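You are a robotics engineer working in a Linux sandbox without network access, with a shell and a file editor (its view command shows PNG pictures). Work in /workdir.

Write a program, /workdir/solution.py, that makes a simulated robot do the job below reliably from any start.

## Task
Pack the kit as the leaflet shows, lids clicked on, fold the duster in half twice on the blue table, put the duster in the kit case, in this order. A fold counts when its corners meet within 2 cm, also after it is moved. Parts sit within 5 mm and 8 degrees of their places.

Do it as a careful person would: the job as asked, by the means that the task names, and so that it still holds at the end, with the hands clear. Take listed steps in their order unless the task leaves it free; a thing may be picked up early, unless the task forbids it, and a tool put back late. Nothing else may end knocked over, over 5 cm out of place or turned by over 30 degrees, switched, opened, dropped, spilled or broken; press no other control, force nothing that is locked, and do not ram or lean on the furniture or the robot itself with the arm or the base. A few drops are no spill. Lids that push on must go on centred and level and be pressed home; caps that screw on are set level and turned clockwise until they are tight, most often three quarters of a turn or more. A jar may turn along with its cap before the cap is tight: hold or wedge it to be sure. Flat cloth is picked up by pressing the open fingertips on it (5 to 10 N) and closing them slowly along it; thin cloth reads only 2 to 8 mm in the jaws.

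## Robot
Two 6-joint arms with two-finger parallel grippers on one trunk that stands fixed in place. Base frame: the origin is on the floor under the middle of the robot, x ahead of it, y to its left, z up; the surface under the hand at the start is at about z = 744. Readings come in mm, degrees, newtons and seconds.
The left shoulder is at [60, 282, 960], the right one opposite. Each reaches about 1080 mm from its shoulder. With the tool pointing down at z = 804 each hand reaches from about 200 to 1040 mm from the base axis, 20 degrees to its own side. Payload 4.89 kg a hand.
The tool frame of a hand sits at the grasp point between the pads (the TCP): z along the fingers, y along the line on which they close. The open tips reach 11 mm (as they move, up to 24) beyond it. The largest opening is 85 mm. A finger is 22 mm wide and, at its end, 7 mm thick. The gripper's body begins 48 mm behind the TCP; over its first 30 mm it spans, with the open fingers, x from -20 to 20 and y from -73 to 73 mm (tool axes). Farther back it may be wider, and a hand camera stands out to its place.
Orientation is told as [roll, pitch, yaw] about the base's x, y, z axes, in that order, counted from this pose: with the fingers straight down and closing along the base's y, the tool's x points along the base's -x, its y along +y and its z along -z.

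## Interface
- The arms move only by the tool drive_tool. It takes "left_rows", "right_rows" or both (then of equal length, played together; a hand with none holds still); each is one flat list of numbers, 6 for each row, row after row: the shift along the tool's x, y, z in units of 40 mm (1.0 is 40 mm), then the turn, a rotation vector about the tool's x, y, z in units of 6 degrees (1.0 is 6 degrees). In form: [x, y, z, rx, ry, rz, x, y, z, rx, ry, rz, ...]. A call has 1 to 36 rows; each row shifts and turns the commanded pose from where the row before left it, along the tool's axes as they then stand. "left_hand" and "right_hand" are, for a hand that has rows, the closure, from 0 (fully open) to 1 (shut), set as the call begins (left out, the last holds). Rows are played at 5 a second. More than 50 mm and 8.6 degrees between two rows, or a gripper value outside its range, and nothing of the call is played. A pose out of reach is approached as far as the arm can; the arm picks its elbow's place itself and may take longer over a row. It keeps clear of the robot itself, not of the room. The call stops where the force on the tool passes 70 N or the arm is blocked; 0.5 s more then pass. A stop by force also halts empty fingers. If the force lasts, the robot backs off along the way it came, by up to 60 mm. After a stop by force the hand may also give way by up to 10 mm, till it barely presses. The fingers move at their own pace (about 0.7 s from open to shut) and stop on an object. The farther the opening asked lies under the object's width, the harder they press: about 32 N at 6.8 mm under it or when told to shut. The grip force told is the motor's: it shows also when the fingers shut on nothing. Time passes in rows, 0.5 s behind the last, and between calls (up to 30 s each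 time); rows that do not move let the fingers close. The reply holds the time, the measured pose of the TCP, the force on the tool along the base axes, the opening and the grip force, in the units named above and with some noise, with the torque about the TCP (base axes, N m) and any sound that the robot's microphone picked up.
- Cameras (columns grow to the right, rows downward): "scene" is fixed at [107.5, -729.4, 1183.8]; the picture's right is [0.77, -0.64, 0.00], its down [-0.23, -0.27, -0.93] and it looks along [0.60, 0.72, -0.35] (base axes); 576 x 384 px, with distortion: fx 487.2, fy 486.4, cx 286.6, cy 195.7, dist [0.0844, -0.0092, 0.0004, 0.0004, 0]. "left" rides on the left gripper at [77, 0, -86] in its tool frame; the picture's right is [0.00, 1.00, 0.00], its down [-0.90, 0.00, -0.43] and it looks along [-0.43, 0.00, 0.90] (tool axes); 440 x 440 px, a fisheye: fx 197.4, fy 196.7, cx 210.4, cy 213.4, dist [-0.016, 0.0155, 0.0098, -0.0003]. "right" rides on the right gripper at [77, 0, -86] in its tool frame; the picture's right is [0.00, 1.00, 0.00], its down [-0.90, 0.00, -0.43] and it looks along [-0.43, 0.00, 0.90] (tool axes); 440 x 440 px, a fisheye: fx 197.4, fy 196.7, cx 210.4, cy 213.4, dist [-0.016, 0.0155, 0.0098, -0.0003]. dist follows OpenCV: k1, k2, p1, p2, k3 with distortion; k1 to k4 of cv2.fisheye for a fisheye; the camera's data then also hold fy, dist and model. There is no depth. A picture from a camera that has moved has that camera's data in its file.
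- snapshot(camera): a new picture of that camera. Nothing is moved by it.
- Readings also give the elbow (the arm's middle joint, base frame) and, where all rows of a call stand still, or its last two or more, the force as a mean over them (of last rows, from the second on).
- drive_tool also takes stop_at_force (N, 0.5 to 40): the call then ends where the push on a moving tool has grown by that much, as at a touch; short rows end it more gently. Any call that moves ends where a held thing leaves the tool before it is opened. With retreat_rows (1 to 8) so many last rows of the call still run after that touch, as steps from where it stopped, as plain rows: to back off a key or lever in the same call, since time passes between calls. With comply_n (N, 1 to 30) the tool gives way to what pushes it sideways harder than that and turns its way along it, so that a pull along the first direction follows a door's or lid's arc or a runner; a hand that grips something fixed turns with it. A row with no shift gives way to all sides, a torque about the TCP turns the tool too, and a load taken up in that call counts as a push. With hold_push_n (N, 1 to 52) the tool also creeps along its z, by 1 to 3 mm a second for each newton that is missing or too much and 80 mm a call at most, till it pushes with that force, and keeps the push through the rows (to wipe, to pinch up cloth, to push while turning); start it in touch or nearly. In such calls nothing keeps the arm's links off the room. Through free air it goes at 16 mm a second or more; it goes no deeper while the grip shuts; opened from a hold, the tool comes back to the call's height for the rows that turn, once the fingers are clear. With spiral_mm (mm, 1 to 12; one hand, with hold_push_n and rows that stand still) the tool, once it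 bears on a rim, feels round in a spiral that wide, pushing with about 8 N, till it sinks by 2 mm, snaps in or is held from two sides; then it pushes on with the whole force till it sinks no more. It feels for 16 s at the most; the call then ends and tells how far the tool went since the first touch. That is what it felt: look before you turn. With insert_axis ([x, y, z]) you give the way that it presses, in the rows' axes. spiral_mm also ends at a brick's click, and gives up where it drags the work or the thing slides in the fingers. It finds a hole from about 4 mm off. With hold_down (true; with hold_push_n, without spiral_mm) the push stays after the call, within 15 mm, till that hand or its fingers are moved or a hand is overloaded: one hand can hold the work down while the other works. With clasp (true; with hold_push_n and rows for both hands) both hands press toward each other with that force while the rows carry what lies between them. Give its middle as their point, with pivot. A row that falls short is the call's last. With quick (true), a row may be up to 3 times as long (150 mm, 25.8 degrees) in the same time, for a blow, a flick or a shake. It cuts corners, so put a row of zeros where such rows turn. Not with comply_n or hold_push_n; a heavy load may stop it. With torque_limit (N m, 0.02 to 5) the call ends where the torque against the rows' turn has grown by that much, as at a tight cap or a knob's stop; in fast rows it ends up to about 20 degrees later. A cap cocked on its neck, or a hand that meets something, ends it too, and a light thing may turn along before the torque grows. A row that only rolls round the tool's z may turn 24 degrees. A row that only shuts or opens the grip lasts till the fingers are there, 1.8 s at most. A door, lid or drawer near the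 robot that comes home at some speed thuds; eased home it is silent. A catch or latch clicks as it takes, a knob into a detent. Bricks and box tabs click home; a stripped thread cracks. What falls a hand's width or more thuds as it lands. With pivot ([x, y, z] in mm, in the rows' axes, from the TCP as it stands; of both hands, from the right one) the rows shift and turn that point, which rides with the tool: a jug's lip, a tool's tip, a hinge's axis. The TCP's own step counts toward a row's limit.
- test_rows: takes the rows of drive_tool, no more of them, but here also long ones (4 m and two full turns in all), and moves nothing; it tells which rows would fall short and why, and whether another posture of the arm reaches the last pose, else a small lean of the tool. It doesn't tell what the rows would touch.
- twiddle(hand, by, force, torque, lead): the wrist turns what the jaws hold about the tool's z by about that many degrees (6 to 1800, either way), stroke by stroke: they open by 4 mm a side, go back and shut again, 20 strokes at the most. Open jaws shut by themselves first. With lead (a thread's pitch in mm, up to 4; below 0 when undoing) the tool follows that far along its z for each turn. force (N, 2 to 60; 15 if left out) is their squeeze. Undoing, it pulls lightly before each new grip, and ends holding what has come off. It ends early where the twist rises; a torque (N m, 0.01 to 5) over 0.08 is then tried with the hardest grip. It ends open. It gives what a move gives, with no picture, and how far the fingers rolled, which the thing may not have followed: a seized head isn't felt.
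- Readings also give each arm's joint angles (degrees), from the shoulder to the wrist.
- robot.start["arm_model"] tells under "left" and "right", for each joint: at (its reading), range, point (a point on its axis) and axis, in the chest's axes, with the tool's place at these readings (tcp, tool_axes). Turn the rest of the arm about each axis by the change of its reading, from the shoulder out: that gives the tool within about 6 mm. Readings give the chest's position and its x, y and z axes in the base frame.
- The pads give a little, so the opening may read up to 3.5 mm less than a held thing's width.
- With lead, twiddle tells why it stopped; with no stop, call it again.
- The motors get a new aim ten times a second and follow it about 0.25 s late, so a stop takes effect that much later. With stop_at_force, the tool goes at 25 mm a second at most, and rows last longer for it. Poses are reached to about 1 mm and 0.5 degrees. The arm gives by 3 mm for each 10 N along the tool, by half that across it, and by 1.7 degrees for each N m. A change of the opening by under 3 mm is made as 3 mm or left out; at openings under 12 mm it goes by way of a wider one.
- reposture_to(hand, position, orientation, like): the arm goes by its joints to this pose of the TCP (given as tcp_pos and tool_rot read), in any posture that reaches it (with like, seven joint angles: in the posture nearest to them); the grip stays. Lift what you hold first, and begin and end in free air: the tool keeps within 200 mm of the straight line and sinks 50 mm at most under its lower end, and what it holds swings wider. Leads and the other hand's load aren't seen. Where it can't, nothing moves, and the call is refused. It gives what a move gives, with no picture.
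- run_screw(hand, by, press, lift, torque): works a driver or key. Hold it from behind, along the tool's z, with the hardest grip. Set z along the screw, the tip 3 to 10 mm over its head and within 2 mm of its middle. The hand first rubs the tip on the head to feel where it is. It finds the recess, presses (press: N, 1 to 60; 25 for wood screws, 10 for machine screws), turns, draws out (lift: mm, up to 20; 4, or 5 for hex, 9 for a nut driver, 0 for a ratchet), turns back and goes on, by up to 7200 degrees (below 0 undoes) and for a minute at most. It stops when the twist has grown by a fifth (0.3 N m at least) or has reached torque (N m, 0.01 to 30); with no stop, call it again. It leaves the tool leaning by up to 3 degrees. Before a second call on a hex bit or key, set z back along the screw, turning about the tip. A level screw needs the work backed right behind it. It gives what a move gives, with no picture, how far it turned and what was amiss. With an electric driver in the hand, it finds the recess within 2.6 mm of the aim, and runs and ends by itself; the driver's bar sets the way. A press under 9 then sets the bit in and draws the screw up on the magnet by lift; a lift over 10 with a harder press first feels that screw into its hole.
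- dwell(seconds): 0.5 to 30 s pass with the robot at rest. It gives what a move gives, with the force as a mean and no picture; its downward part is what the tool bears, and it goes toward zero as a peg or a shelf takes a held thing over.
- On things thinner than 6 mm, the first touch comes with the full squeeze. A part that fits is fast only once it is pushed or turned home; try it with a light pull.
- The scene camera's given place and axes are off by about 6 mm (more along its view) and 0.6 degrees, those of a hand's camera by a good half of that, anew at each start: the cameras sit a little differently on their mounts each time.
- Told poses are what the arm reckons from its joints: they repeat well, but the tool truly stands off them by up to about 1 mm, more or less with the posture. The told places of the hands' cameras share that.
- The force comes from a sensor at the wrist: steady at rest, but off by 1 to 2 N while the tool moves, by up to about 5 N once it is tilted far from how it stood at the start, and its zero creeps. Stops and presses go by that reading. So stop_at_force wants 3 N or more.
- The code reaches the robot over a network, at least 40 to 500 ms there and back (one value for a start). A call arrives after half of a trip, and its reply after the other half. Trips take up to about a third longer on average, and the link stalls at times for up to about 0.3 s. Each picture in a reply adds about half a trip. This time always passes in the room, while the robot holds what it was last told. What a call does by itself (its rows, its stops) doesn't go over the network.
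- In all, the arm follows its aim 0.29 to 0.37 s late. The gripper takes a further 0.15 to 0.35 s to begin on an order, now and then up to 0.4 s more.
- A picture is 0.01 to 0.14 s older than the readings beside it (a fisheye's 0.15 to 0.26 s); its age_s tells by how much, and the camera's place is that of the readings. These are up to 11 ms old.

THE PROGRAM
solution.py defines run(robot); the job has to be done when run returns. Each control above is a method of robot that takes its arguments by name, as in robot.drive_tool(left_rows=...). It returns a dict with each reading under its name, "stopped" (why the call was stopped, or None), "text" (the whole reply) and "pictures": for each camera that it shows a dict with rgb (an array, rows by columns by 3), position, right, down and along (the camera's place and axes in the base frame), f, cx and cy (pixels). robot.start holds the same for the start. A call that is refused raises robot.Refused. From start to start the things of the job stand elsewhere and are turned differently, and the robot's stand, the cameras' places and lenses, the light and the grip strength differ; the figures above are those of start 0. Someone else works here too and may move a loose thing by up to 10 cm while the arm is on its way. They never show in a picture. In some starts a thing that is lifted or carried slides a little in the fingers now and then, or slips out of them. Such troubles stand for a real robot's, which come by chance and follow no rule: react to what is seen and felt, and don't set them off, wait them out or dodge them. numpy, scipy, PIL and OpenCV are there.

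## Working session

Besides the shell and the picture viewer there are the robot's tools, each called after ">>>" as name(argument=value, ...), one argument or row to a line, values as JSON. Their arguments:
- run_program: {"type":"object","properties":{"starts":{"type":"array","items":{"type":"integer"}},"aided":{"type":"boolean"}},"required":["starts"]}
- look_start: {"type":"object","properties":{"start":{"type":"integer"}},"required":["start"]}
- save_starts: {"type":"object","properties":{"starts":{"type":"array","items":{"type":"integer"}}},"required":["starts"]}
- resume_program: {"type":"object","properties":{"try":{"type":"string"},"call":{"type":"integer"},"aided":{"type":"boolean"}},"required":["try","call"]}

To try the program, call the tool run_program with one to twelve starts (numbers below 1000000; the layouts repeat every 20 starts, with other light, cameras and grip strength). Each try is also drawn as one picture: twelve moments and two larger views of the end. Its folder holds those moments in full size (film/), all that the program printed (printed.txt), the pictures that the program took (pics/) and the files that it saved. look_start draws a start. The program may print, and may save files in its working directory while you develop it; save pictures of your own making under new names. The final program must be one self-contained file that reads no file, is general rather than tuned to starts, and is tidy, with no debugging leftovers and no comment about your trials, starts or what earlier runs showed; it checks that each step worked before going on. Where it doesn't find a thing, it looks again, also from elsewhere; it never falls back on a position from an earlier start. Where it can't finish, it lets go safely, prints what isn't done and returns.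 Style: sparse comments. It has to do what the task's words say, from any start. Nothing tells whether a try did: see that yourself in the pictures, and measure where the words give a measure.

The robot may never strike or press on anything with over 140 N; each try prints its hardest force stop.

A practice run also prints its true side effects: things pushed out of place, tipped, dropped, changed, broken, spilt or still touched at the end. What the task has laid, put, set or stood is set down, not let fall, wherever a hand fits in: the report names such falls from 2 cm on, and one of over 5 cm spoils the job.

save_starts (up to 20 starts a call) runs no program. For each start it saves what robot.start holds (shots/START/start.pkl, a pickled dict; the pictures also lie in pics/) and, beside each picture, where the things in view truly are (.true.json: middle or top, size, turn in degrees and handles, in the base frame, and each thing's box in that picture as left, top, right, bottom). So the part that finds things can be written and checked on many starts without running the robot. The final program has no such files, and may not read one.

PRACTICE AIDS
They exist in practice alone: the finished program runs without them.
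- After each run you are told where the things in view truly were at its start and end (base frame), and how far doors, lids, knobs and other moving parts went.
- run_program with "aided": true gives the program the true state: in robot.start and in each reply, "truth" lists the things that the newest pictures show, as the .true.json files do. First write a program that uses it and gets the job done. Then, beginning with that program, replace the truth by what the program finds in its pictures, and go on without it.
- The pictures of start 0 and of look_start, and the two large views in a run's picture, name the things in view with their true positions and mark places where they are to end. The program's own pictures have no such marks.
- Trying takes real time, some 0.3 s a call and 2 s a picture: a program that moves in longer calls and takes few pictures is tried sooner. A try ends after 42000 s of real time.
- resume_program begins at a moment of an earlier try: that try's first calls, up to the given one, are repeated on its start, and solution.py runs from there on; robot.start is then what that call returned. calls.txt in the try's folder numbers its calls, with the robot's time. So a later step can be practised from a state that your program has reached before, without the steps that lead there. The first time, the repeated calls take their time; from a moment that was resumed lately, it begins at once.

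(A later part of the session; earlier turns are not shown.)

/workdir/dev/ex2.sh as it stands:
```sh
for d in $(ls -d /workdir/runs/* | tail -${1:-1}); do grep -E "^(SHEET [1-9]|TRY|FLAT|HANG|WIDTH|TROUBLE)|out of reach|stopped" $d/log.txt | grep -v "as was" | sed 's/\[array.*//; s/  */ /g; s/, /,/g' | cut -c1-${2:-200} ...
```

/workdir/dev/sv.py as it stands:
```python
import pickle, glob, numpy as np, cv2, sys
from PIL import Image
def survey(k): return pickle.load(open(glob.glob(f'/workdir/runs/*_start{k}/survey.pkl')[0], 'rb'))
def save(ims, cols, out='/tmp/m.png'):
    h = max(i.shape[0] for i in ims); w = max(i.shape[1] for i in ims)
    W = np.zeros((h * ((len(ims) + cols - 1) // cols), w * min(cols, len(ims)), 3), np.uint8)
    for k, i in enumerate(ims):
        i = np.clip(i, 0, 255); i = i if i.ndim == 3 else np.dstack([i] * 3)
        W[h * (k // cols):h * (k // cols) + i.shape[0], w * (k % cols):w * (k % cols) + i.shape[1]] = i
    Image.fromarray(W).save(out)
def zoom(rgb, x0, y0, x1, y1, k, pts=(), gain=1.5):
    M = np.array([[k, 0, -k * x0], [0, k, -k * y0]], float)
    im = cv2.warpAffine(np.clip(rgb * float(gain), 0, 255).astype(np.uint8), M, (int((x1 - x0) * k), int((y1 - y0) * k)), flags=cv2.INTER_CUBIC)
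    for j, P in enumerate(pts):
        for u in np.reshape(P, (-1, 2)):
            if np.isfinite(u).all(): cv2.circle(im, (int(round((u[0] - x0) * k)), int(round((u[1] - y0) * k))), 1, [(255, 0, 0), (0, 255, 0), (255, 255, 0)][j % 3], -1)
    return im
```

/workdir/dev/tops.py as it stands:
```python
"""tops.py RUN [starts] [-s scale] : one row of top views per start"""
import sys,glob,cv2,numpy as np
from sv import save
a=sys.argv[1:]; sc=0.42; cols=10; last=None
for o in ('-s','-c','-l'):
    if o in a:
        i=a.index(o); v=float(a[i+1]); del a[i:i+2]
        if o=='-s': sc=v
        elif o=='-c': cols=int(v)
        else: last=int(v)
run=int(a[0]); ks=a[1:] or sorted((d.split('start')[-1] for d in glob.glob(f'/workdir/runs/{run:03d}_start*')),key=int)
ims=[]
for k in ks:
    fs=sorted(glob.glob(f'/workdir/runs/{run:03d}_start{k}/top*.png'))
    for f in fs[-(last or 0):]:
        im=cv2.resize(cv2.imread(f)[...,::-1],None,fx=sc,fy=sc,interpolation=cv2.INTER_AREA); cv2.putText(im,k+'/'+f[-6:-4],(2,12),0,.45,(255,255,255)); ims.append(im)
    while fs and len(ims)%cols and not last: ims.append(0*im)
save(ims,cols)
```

>>> resume_program(
  try="046_start72",
  call=364,
  aided=true,
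)

```text
start 72: the program ran to its end; ended at 1070 s after 27 calls; force stops 0; side effects: none; picture: runs/055_start72/film.png
truly, at the start (base frame, mm): kit case middle [756.0, -90.0, 745.0], turned -144.0 degrees; cleaner bottle middle [614.0, 278.0, 777.0], turned 52.0 degrees; suede brush middle [744.0, 566.0, 749.0], turned 68.0 degrees; brown cream jar middle [639.0, 149.0, 752.0], turned -116.0 degrees; black cream jar middle [541.0, 294.0, 752.0], turned 170.0 degrees; bottle cap middle [500.0, 533.0, 744.0], turned 34.0 degrees; brown jar lid middle [632.0, 441.0, 739.0], turned 56.0 degrees; black jar lid middle [536.0, 385.0, 739.0], turned 42.0 degrees; duster middle [885.0, 431.0, 753.0], its own corners [[797.0, 468.0, 743.0], [870.0, 416.0, 738.0], [848.0, 374.0, 738.0], [907.0, 542.0, 734.0]], 25% lying open; blue table top [866.0, 133.0, 733.0], turned -84.0 degrees; kit case top [730.0, -55.0, 737.0], turned -144.0 degrees
truly, at the end (base frame, mm): kit case middle [757.0, -88.0, 745.0], turned -144.0 degrees; cleaner bottle middle [891.0, -107.0, 787.0], turned 63.0 degrees; suede brush middle [735.0, -219.0, 758.0], turned 36.0 degrees; brown cream jar middle [842.0, -144.0, 761.0], turned -98.0 degrees; black cream jar middle [787.0, -181.0, 761.0], turned -120.0 degrees; bottle cap middle [891.0, -107.0, 825.0], turned 12.0 degrees; brown jar lid middle [842.0, -144.0, 779.0], turned 110.0 degrees; black jar lid middle [787.0, -181.0, 779.0], turned 99.0 degrees; duster middle [599.0, 253.0, 737.0], its own corners [[506.0, 210.0, 736.0], [519.0, 205.0, 742.0], [517.0, 204.0, 734.0], [507.0, 212.0, 735.0]], 27% lying open; blue table top [866.0, 133.0, 733.0], turned -84.0 degrees; kit case top [732.0, -53.0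, 737.0], turned -144.0 degrees
```

```bash
cd /workdir; sh dev/ex2.sh 2; for k in 72 73 75 76 77 78 79 80 84 85; do echo $k; grep -E "^(SHEET|HANG hang|WIDTH)" runs/046_start$k/log.txt | grep -A1 -B2 "HANG hang" | grep -v "^--" | cut -c1-130 | sed 's/, /,/g' | tail -n +4 | head -4; done
```

```text
TRY tries=[dict(force=11)],lay=1
HANG pinched 0 tip 12.76 [[38,279,2],[40,277,6],[45,19,5],[45,12,2]] 10:4 20:260 21:258 30:267 31:265 32:7
WIDTH [2.8,2.3]
HANG hang 129.0 tip 168.14 [[-81,198,17],[-87,180,38],[-72,155,74],[-68,190,17]] 10:28 20:72 21:46 30:15 31:30 32:66
SHEET 1 True 25006 [[8,138,3],[15,125,8],[46,70,5],[8,139,2]] 10:15 20:78 21:63 30:1 31:16 32:78 0.29
TRY tries=[dict(force=11,w=42)],lay=1
HANG pinched 0 tip 12.56 [[36,276,2],[34,258,6],[42,17,4],[35,18,2]] 10:18 20:258 21:240 30:257 31:239 32:7
WIDTH [5.3,3.9]
HANG hang 129.0 tip 170.01 [[-89,171,38],[-102,174,55],[-81,172,46],[-85,174,36]] 10:21 20:11 21:22 30:5 31:25 32:10
SHEET 1 True 22710 [[11,113,4],[23,107,10],[21,106,2],[12,115,3]] 10:15 20:12 21:8 30:2 31:15 32:12 0.27
72
SHEET 7 True 43713 [[36,296,2],[38,294,5],[44,-1,4],[37,0,2]] 10:4 20:296 21:294 30:296 31:293 32:7 0.51
WIDTH [3.2,2.3]
HANG hang 128.62 tip 168.06 [[-64,237,-4],[-125,201,45],[-66,151,74],[-37,235,-5]] 10:86 20:115 21:82 30:27 31:106 32:1
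SHEET 8 True 26780 [[5,158,2],[17,119,2],[58,54,4],[7,170,3]] 10:41 20:117 21:76 30:12 31:52 32:126 0.31
73
SHEET 6 True 43078 [[86,-68,1],[86,227,1],[86,227,3],[88,-68,3]] 10:295 20:295 21:2 30:2 31:295 32:295 0.5
WIDTH [3.2,6.7]
HANG hang 128.15 tip 167.74 [[-83,110,31],[-85,111,29],[-96,98,46],[-80,112,34]] 10:3 20:22 21:23 30:4 31:7 32:23
SHEET 7 True 22339 [[16,46,2],[13,48,3],[15,43,4],[18,44,1]] 10:3 20:3 21:5 30:3 31:6 32:4 0.26
75
SHEET 6 True 43356 [[91,8,6],[88,4,1],[87,300,1],[88,301,3]] 10:7 20:292 21:296 30:293 31:297 32:2 0.52
WIDTH [4.2,6.1]
HANG hang 128.54 tip 168.6 [[-82,184,43],[-83,188,29],[-95,193,32],[-96,194,36]] 10:14 20:19 21:12 30:18 31:15 32:4
SHEET 7 True 22536 [[23,122,1],[12,134,3],[13,134,4],[13,134,6]] 10:15 20:15 21:1 30:16 31:3 32:2 0.27
76
SHEET 9 True 43790 [[89,288,1],[101,271,12],[88,-10,7],[89,-9,1]] 10:23 20:298 21:282 30:297 31:281 32:6 0.53
WIDTH [4.3,2.0]
HANG hang 128.27 tip 168.48 [[-47,345,-21],[-92,267,45],[-89,249,37],[-30,328,-20]] 10:111 20:119 21:20 30:23 31:108 32
SHEET 10 True 27569 [[5,293,4],[32,207,11],[15,185,1],[9,301,1]] 10:90 20:108 21:29 30:9 31:97 32:115 0.32
77
SHEET 7 True 43506 [[82,227,1],[83,223,9],[85,-72,1],[83,-66,1]] 10:8 20:299 21:295 30:293 31:289 32:6 0.51
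WIDTH [4.8,2.4]
HANG hang 128.15 tip 168.54 [[-35,194,-22],[-93,115,38],[-77,108,35],[-26,198,-20]] 10:114 20:111 21:18 30:10 31:121 32
SHEET 8 True 27367 [[10,165,1],[17,56,4],[16,53,1],[30,181,1]] 10:109 20:112 21:4 30:25 31:126 32:129 0.32
78
SHEET 5 True 43380 [[39,26,3],[38,28,2],[36,324,3],[45,317,19]] 10:2 20:297 21:295 30:291 31:289 32:19 0.5
WIDTH [5.6,3.6]
HANG hang 128.1 tip 167.98 [[-87,199,39],[-89,207,33],[-93,202,37],[-98,215,41]] 10:10 20:6 21:7 30:20 31:15 32:14
SHEET 6 True 22370 [[16,135,2],[12,146,4],[11,144,6],[20,152,20]] 10:10 20:10 21:2 30:24 31:18 32:18 0.27
79
SHEET 12 True 43827 [[89,271,4],[92,-16,19],[87,-26,3],[89,268,2]] 10:287 20:297 21:19 30:3 31:284 32:294 0.52
WIDTH [3.3,3.3]
HANG hang 128.84 tip 168.73 [[-105,153,45],[-52,145,46],[-79,158,23],[-85,160,28]] 10:53 20:34 21:37 30:26 31:40 32:8
SHEET 13 True 23022 [[15,90,8],[19,94,2],[7,107,2],[8,108,4]] 10:7 20:20 21:17 30:20 31:17 32:2 0.27
80
SHEET 4 True 43481 [[88,-27,0],[87,271,0],[88,272,2],[93,-19,2]] 10:297 20:298 21:2 30:9 31:289 32:290 0.51
WIDTH [5.3,6.0]
HANG hang 128.42 tip 169.98 [[-84,156,31],[-91,157,33],[-93,152,43],[-77,158,41]] 10:7 20:15 21:11 30:12 31:16 32:17
SHEET 5 True 22300 [[14,91,7],[12,93,8],[16,90,10],[20,88,4]] 10:2 20:3 21:5 30:7 31:9 32:7 0.27
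84
SHEET 5 True 43864 [[68,342,1],[66,341,4],[62,45,2],[60,48,1]] 10:3 20:296 21:295 30:294 31:293 32:2 0.51
WIDTH [3.2,2.9]
HANG hang 129.14 tip 169.68 [[-80,236,27],[-94,229,40],[-83,216,40],[-75,226,27]] 10:20 20:23 21:17 30:10 31:23 32:18
SHEET 6 True 23343 [[10,182,1],[15,173,7],[18,156,1],[10,174,1]] 10:12 20:27 21:17 30:8 31:7 32:19 0.27
85
SHEET 8 True 44058 [[90,-153,5],[87,-153,2],[88,143,2],[90,144,4]] 10:4 20:296 21:295 30:296 31:296 32:2 0.5
WIDTH [4.2,5.7]
HANG hang 129.26 tip 169.45 [[-79,26,39],[-88,32,32],[-90,32,36],[-91,34,40]] 10:13 20:13 21:4 30:14 31:8 32:4
SHEET 9 True 22661 [[19,-36,2],[15,-27,4],[15,-26,5],[16,-25,7]] 10:10 20:11 21:1 30:12 31:3 32:2 0.27
```

```bash
cd /workdir; for k in 72 73 74 75 76 77 78 79 80 84 85; do grep -E "^(SHEET|SHAPE)" runs/046_start$k/log.txt | sed 's/, /,/g; s/  */ /g' | awk -v k=$k '/^SHEET/{s=$2" "$4" "$5; a=$4} /^SHAPE 0/{if(a>79000) print k, s, $0}' | sed 's/SHAPE 0//; s/\(\[[^]]*\]\) [^ ]*$//' | cut -c1-200; done | grep -v "^74 1[0-4]"; echo; for k in 72 73 75 76 77 78 79 80 84 85; do grep -E "^(SHEET|SHAPE)" runs/046_start$k/log.txt | sed 's/, /,/g; s/  */ /g' | awk -v k=$k '/^SHEET/{m=0; for(i=6;i<12;i++){split($i,q,":"); if(q[2]<200&&q[2]>m)m=q[2]}; s=$2" "$4" <"m">"} /^SHAPE [12]/{print k, s, $0}' | sed 's/\([0-9][0-9][0-9]\)\.[0-9]*/\1/g'; done
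```

```text
72 4 84763 [[352,5,2],[361,295,4],[68,301,8],[62,6,4]]  [274.12 295.77 301.41 291.62] [0.99 0.8 1.01 1.02] [2.84 2.1 7.23 3.21] 
72 5 84985 [[313,300,4],[18,293,4],[36,2,2],[316,6,4]]  [284.91 294.81 297.53 289.99] [1. 1.01 1.01 1. ] [6.91 3.52 4.45 4.83] 
72 6 85826 [[357,297,2],[64,298,4],[65,5,2],[352,2,2]]  [290.08 294.96 296.33 291.59] [1.02 1.01 1.01 1. ] [7.5 5.21 4.72 3.64] 
73 4 85188 [[411,-66,2],[411,226,3],[116,227,1],[115,-66,1]]  [290.07 293.16 294.12 290.51] [1.01 1. 1.01 1.01] [2.69 4.54 1.84 2.68] 
73 5 85404 [[411,-66,2],[411,226,3],[116,227,1],[115,-66,1]]  [289.84 294.27 294.48 290.61] [1.01 1.01 1.01 1.01] [3.03 4.35 1.34 2.3 ] 
74 5 80540 [[366,-16,2],[412,273,7],[119,270,2],[140,-6,16]]  [270.93 291.8 271.98 293.66] [0.89 0.65 1.01 0.94] [22.25 0.57 0.43 3.79] 
74 6 86073 [[117,-24,2],[411,-21,5],[412,272,2],[132,260,14]]  [296.15 291.28 293.64 295.82] [1. 1. 0.93 0.95] [ 5.25 0.88 3.85 17.86] 
74 7 85354 [[412,-20,2],[408,271,3],[112,269,2],[126,-12,14]]  [275.61 295.43 301.36 293.68] [0.94 0.75 1.01 0.93] [18.45 1.26 6.04 4.97] 
74 8 86529 [[118,-23,2],[409,-22,4],[413,273,2],[131,261,13]]  [295.87 295.25 294.64 294.24] [1.01 1.01 0.92 0.94] [ 3.05 2.53 5.41 17.09] 
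74 9 86663 [[409,-21,2],[415,273,3],[121,276,2],[126,-4,13]]  [294.63 296. 297.52 292.94] [0.95 1. 1.01 0.94] [18.02 4.47 3.18 4.76] 
74 15 85229 [[412,-20,2],[411,271,3],[115,270,2],[127,-11,13]]  [296.75 295.39 272.36 294.05] [0.93 0.63 1. 0.95] [18.19 5.71 0.77 4.25] 
75 4 80290 [[389,13,1],[412,302,2],[115,298,1],[126,0,1]]  [257.62 286.22 299.95 296.08] [0.87 0.32 1.01 1.01] [4.37 3.51 5.4 4.01] 
75 5 85779 [[119,6,1],[409,6,2],[407,301,1],[112,296,1]]  [293.32 295.01 293. 291.01] [1.01 1. 1.01 1.01] [5.94 3.99 4.97 3.83] 
76 7 80559 [[116,287,1],[133,9,10],[406,-1,1],[413,285,1]]  [261.37 292.14 283.73 289.75] [0.99 0.61 1.01 1.03] [10.11 2.34 3.3 5.21] 
76 8 85465 [[411,287,1],[128,275,10],[113,-4,6],[410,-6,1]]  [294.99 293.56 293.04 288.59] [1.01 1.01 1.01 0.99] [1.59 1.44 4.78 9.51] 
77 3 83148 [[61,-62,3],[345,-50,6],[344,231,1],[54,220,2]]  [292.91 282.44 285.2 299.37] [1.01 1.02 0.81 0.96] [ 8.31 1.52 3.1 18.55] 
77 4 80283 [[110,-59,1],[399,-58,2],[410,216,1],[121,232,2]]  [268.03 289.25 272.39 292.46] [0.98 0.5 0.99 0.97] [8.41 1.75 3.11 5.49] 
77 5 80692 [[379,-58,1],[400,217,2],[107,224,2],[106,-68,1]]  [265.64 291.3 279.55 291.01] [0.97 0.61 1.01 1.01] [5.61 1.56 0.4 3.83] 
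77 6 85359 [[352,225,11],[62,224,3],[60,-69,1],[352,-65,2]]  [292.55 290.71 292.55 293.39] [1.01 1.01 1.01 1.02] [2.78 4.81 3.44 2.28] 
77 14 85083 [[58,224,4],[63,-67,4],[350,-59,1],[348,229,1]]  [290.49 290.35 294.5 292.28] [1.02 1.01 1.02 1.01] [4.54 6.28 5.78 1.52] 
78 3 81102 [[16,46,2],[308,62,11],[299,344,2],[29,323,15]]  [293.21 283.82 284.11 283.41] [1.01 1.01 0.85 0.92] [ 4.24 3.28 3.41 10.91] 
78 4 85275 [[66,27,2],[360,35,4],[358,324,2],[70,316,16]]  [292.23 289.97 294.13 292.49] [1. 1.01 1.01 1.02] [5.03 3.42 3.67 5.31] 
79 9 82428 [[115,266,2],[120,-20,14],[409,-25,2],[410,259,9]]  [275.16 293.06 271.92 291.98] [1. 0.44 1.01 1.02] [4.77 2.18 1.62 3.62] 
79 10 84270 [[378,273,2],[103,241,16],[119,-46,2],[411,-19,7]]  [297.75 282.35 290.22 292.22] [1.01 1. 0.99 0.98] [5.91 1.55 3.87 7.54] 
79 11 86165 [[117,267,2],[124,-19,15],[414,-26,2],[410,265,8]]  [294.29 295.5 292.45 292.45] [1.01 1.01 1.01 1.01] [5.36 4.67 2.03 3.05] 
80 3 85632 [[410,-20,2],[406,273,1],[114,272,0],[120,-19,0]]  [293.02 289.7 295.26 293.37] [1.01 1. 1.01 1.02] [8.69 3.54 2.64 4.48] 
84 3 85545 [[379,48,10],[393,340,2],[97,338,1],[101,46,1]]  [283.36 294.77 298.06 294.95] [1.01 1.01 1.01 0.98] [6.21 3.68 4.39 2.29] 
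84 4 86497 [[331,334,8],[38,339,2],[37,44,1],[328,44,1]]  [293.2 292.95 294.21 296.74] [1.01 1. 1.01 1.02] [2.19 5.07 4.9 3.93] 
85 3 84758 [[410,131,2],[116,123,8],[128,-166,2],[396,-133,2]]  [286.72 294. 295.25 291.06] [1. 0.92 1.01 1.02] [ 4.39 13.04 5.49 2.65] 
85 4 82129 [[412,-144,2],[413,134,2],[122,153,2],[122,-141,2]]  [288.2 289.46 267.34 295.45] [1.01 0.67 0.99 0.99] [8.47 1.33 0.47 6.15] 
85 5 80778 [[408,135,2],[131,146,3],[118,-148,2],[413,-149,2]]  [277.73 288.94 264.39 295.05] [0.99 0.49 0.99 1.01] [5.47 2.51 5.2 4.67] 
85 6 83143 [[416,-151,2],[409,132,3],[116,134,2],[127,-157,2]]  [281.81 289.42 278.25 294.36] [1.01 0.52 0.97 1.02] [5.88 0.96 4.47 6.11] 
85 7 86638 [[71,-153,2],[366,-145,4],[358,147,2],[65,142,2]]  [293.8 292.65 295.9 295.72] [1.01 1.01 1.01 1.02] [4.51 3.17 4.89 3.82] 

72 7 43713 <7> SHAPE 1 [147 295 147 298] [1.01 1.01 1.02 1.02] [4.47 2.69 0.65 4.96] [151 300 ] 293
72 8 26780 <126> SHAPE 2 [195 155 147 172] [0.19 0.6 0.74 0.68] [46.9 10.54 1.03 0.65] [187 195] 293
73 6 43078 <2> SHAPE 1 [144 295 146 296] [1.01 1. 1.01 1. ] [3.11 1.59 2.09 3.34] [148 298] 292
73 7 22339 <6> SHAPE 2 [150 146 150 150] [1. 1.01 1.01 1.01] [3.64 2.31 3.64 2.43] [150 152] 292
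73 8 22437 <7> SHAPE 2 [151 147 148 151] [1. 1. 1.02 1.02] [1.71 2.23 1.97 1.78] [153 153] 292
73 9 21691 <8> SHAPE 2 [148 147 147 146] [1. 1.01 1.02 0.99] [2.87 2.43 5.18 3.27] [148 149] 292
73 10 21693 <7> SHAPE 2 [148 147 147 146] [1. 1.01 1.02 1.01] [2.62 2.37 5.48 3.44] [148 149] 292
75 6 43356 <7> SHAPE 1 [146 296 146 295] [1.02 1.01 1. 1. ] [3.7 2.13 2.36 3.18] [149 298] 293
75 7 22536 <16> SHAPE 2 [151 147 150 152] [0.98 1.01 1.01 1.01] [7.4 1.53 3.28 2.73] [152 153] 293
75 8 22635 <18> SHAPE 2 [154 148 147 152] [1.01 1. 1.01 1.01] [4.78 2.48 2.8 1.67] [154 155] 293
75 9 22211 <16> SHAPE 2 [145 146 155 153] [1. 0.84 0.99 1.01] [ 3.4 3.73 11.38 9.49] [153 155] 293
75 10 22219 <15> SHAPE 2 [145 146 154 152] [1. 0.87 0.96 1. ] [ 2.43 3.86 11.08 8.92] [153 155] 293
76 9 43790 <23> SHAPE 1 [147 297 146 299 ] [1.01 1.01 1.01 1.02] [1.99 2.17 1.05 4.39] [150 301] 292
76 10 27569 <115> SHAPE 2 [209 150 190 195] [0.76 0.84 0.43 0.18] [65.41 1.63 7.37 38.34] [185 201] 292
77 7 43506 <8> SHAPE 1 [146 295 146 300] [1. 1.01 1.02 1.02] [5.99 2.23 0.91 4.7 ] [149 302] 292
77 8 27367 <129> SHAPE 2 [215 162 178 183] [0.77 0.82 0.25 0.22] [68.49 3.54 16.92 26.45] [186 202] 292
77 9 23115 <157> SHAPE 2 [147 203 161 188] [0.43 0.29 0.37 0.85] [39.5 9.8 58.17 1.93] [153 205] 292
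77 15 43755 <5> SHAPE 1 [146 298 146 299] [1.01 1.01 1.02 1.02] [4.14 1.19 3.14 5.09] [149 302 ] 291
78 5 43380 <19> SHAPE 1 [145 294 147 298] [1.02 1.01 1.01 0.99] [4.84 2.47 0.9 5.65] [151 300] 292
78 6 22370 <24> SHAPE 2 [149 146 151 151] [1.02 1. 1. 1. ] [5.24 0.68 2.1 2.45] [151 152] 292
78 7 22484 <27> SHAPE 2 [152 146 148 152] [1.01 1.01 1. 1.01] [5.09 0.42 1.65 1.03] [152 155] 292
78 8 21830 <19> SHAPE 2 [148 148 149 146] [1.01 1. 0.99 1. ] [3.13 3.54 5.67 1.93] [150 150] 292
78 9 21954 <19> SHAPE 2 [148 148 150 147] [1.01 1. 1.01 1. ] [2.95 3.78 6.37 1.47] [150 151] 292
79 12 43827 <19> SHAPE 1 [146 298 146 299] [1.02 1. 1. 1. ] [2.4 1.83 2.64 4.62] [149 302] 293
79 13 23022 <20> SHAPE 2 [159 145 153 150 ] [1.02 1.01 1. 1.01] [9.67 2.77 4.12 4.44] [153 159] 293
79 14 22967 <21> SHAPE 2 [161 146 149 149] [0.94 1.02 1. 0.94] [11.26 3.58 2.7 2.59] [157 162] 293
79 15 22855 <19> SHAPE 2 [143 149 155 159] [1.02 1.02 1. 0.97] [ 2.66 2.58 3.27 12.11] [153 157] 293
80 4 43481 <9> SHAPE 1 [145 295 147 299] [1. 1.01 1. 1.01] [3.37 2.01 1.8 6.15] [149 299] 292
80 5 22300 <9> SHAPE 2 [152 147 149 147] [1. 1. 1. 1.] [2.73 1.83 2.88 2.35] [149 154] 292
80 6 22370 <9> SHAPE 2 [153 149 147 149] [1.03 1.01 1. 1.03] [3.74 2.42 1.66 2.73] [152 153] 292
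80 7 21526 <5> SHAPE 2 [145 145 147 148] [1. 1. 1.01 1. ] [3.23 1.95 4.18 3.33] [148 149] 292
80 8 21587 <5> SHAPE 2 [145 146 148 148] [1. 1. 1. 1.] [2.78 1.67 4.56 3.04] [148 150] 292
84 5 43864 <3> SHAPE 1 [147 297 146 299] [1.02 1.01 1.02 1.01] [4.89 1.68 0.96 3.36] [149 303] 294
84 6 23343 <27> SHAPE 2 [162 140 148 164] [0.95 0.98 1. 0.97] [15.44 0.57 2.78 2. ] [160 162] 294
84 7 23192 <27> SHAPE 2 [159 141 148 163] [0.96 0.98 1.01 0.92] [15.8 1.26 1.99 2.85] [157 162] 294
84 8 23186 <27> SHAPE 2 [161 141 147 163] [0.95 0.99 1.01 0.84] [16.51 0.8 1.15 2.32] [158 161] 294
84 9 22486 <22> SHAPE 2 [142 148 154 157] [1. 1.01 0.99 0.96] [ 1.56 2.18 1.25 10.49] [153 156] 294
84 10 22396 <22> SHAPE 2 [142 147 153 156] [1.01 1. 0.99 0.95] [0.73 2.36 0.82 9.56] [153 156 ] 294
85 8 44058 <4> SHAPE 1 [147 296 147 301] [1.01 1.01 1.01 1.01] [4.65 1.83 0.97 6.31] [150 304] 294
85 9 22661 <12> SHAPE 2 [151 147 150 152] [1.01 1.02 1.01 1. ] [7.85 2.34 3.67 1.33] [152 153] 294
85 10 22830 <13> SHAPE 2 [155 147 148 154] [1.02 1.01 1. 1.02] [8.37 2.39 1.87 1.58] [155 156] 294
85 11 22265 <11> SHAPE 2 [147 148 151 150] [1. 1.02 1. 1.02] [3.31 3.65 2.29 8.98] [151 153] 294
85 12 22289 <11> SHAPE 2 [147 148 152 150 ] [1. 1.02 1.01 1.02] [3.13 3.87 2.59 8.61] [151 154] 294
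```

```bash
cd /workdir/dev && python3 tops.py 46 72 77 79 85 -s 0.4 -c 8
```

```text
(no output)
```

View /tmp/m.png

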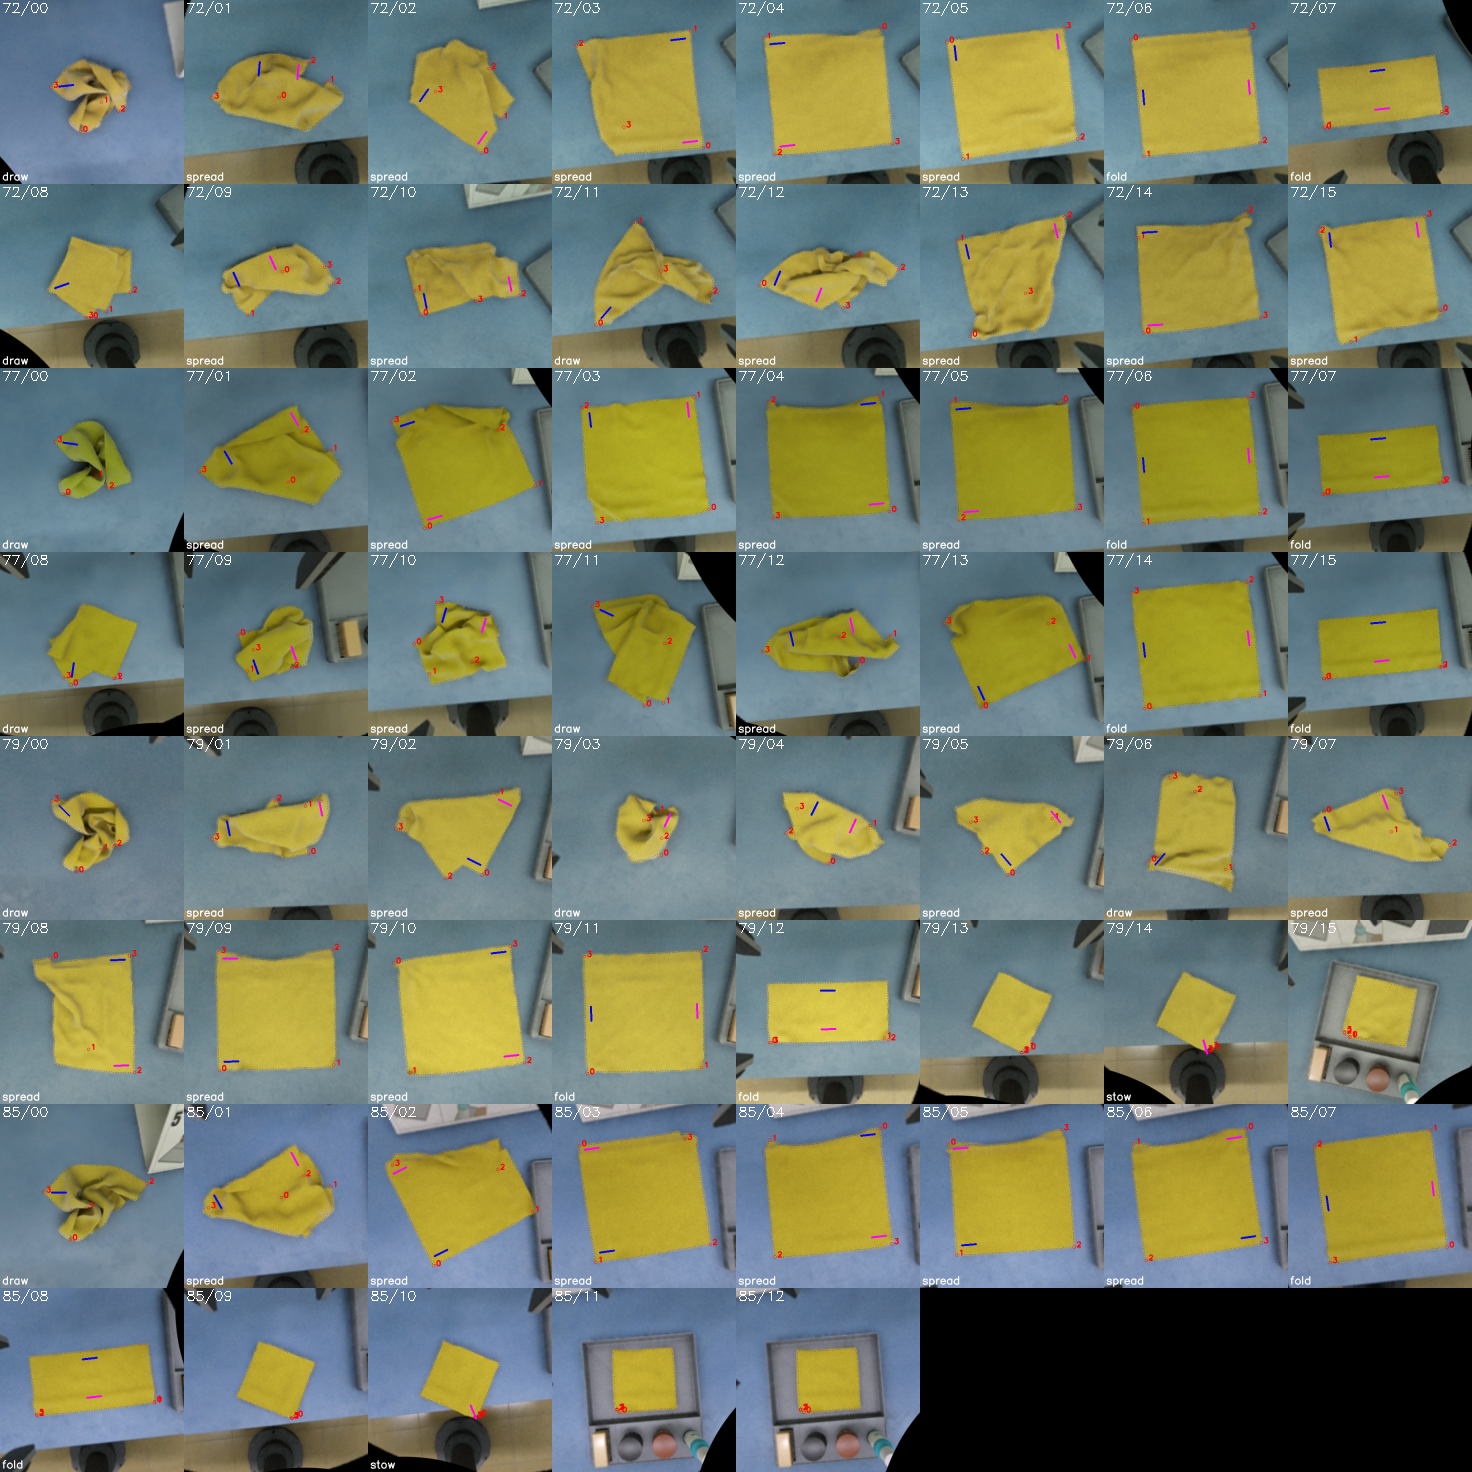

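```bash
cd /workdir/dev && python3 - <<'E'
import cv2,numpy as np
from sv import save
ims=[]
for k,n in ((77,4),(77,5),(79,9),(85,4),(85,5),(85,3),(72,4),(75,4),(74,7),(76,7)):
    im=cv2.imread(f'/workdir/runs/046_start{k}/top{n:02d}.png')[50:170,50:410,::-1].astype(np.float32)
    g=im[...,:2].mean(2); m=np.median(g[80:,80:280]); g=np.clip((g/m-0.7)*560,0,255).astype(np.uint8)
    im=cv2.resize(np.dstack([g]*3),None,fx=1.7,fy=1.7,interpolation=cv2.INTER_CUBIC); cv2.putText(im,f'{k}/{n}',(2,14),0,.5,(255,0,0)); ims.append(im)
save(ims,2)
E
```

```text
(no output)
```

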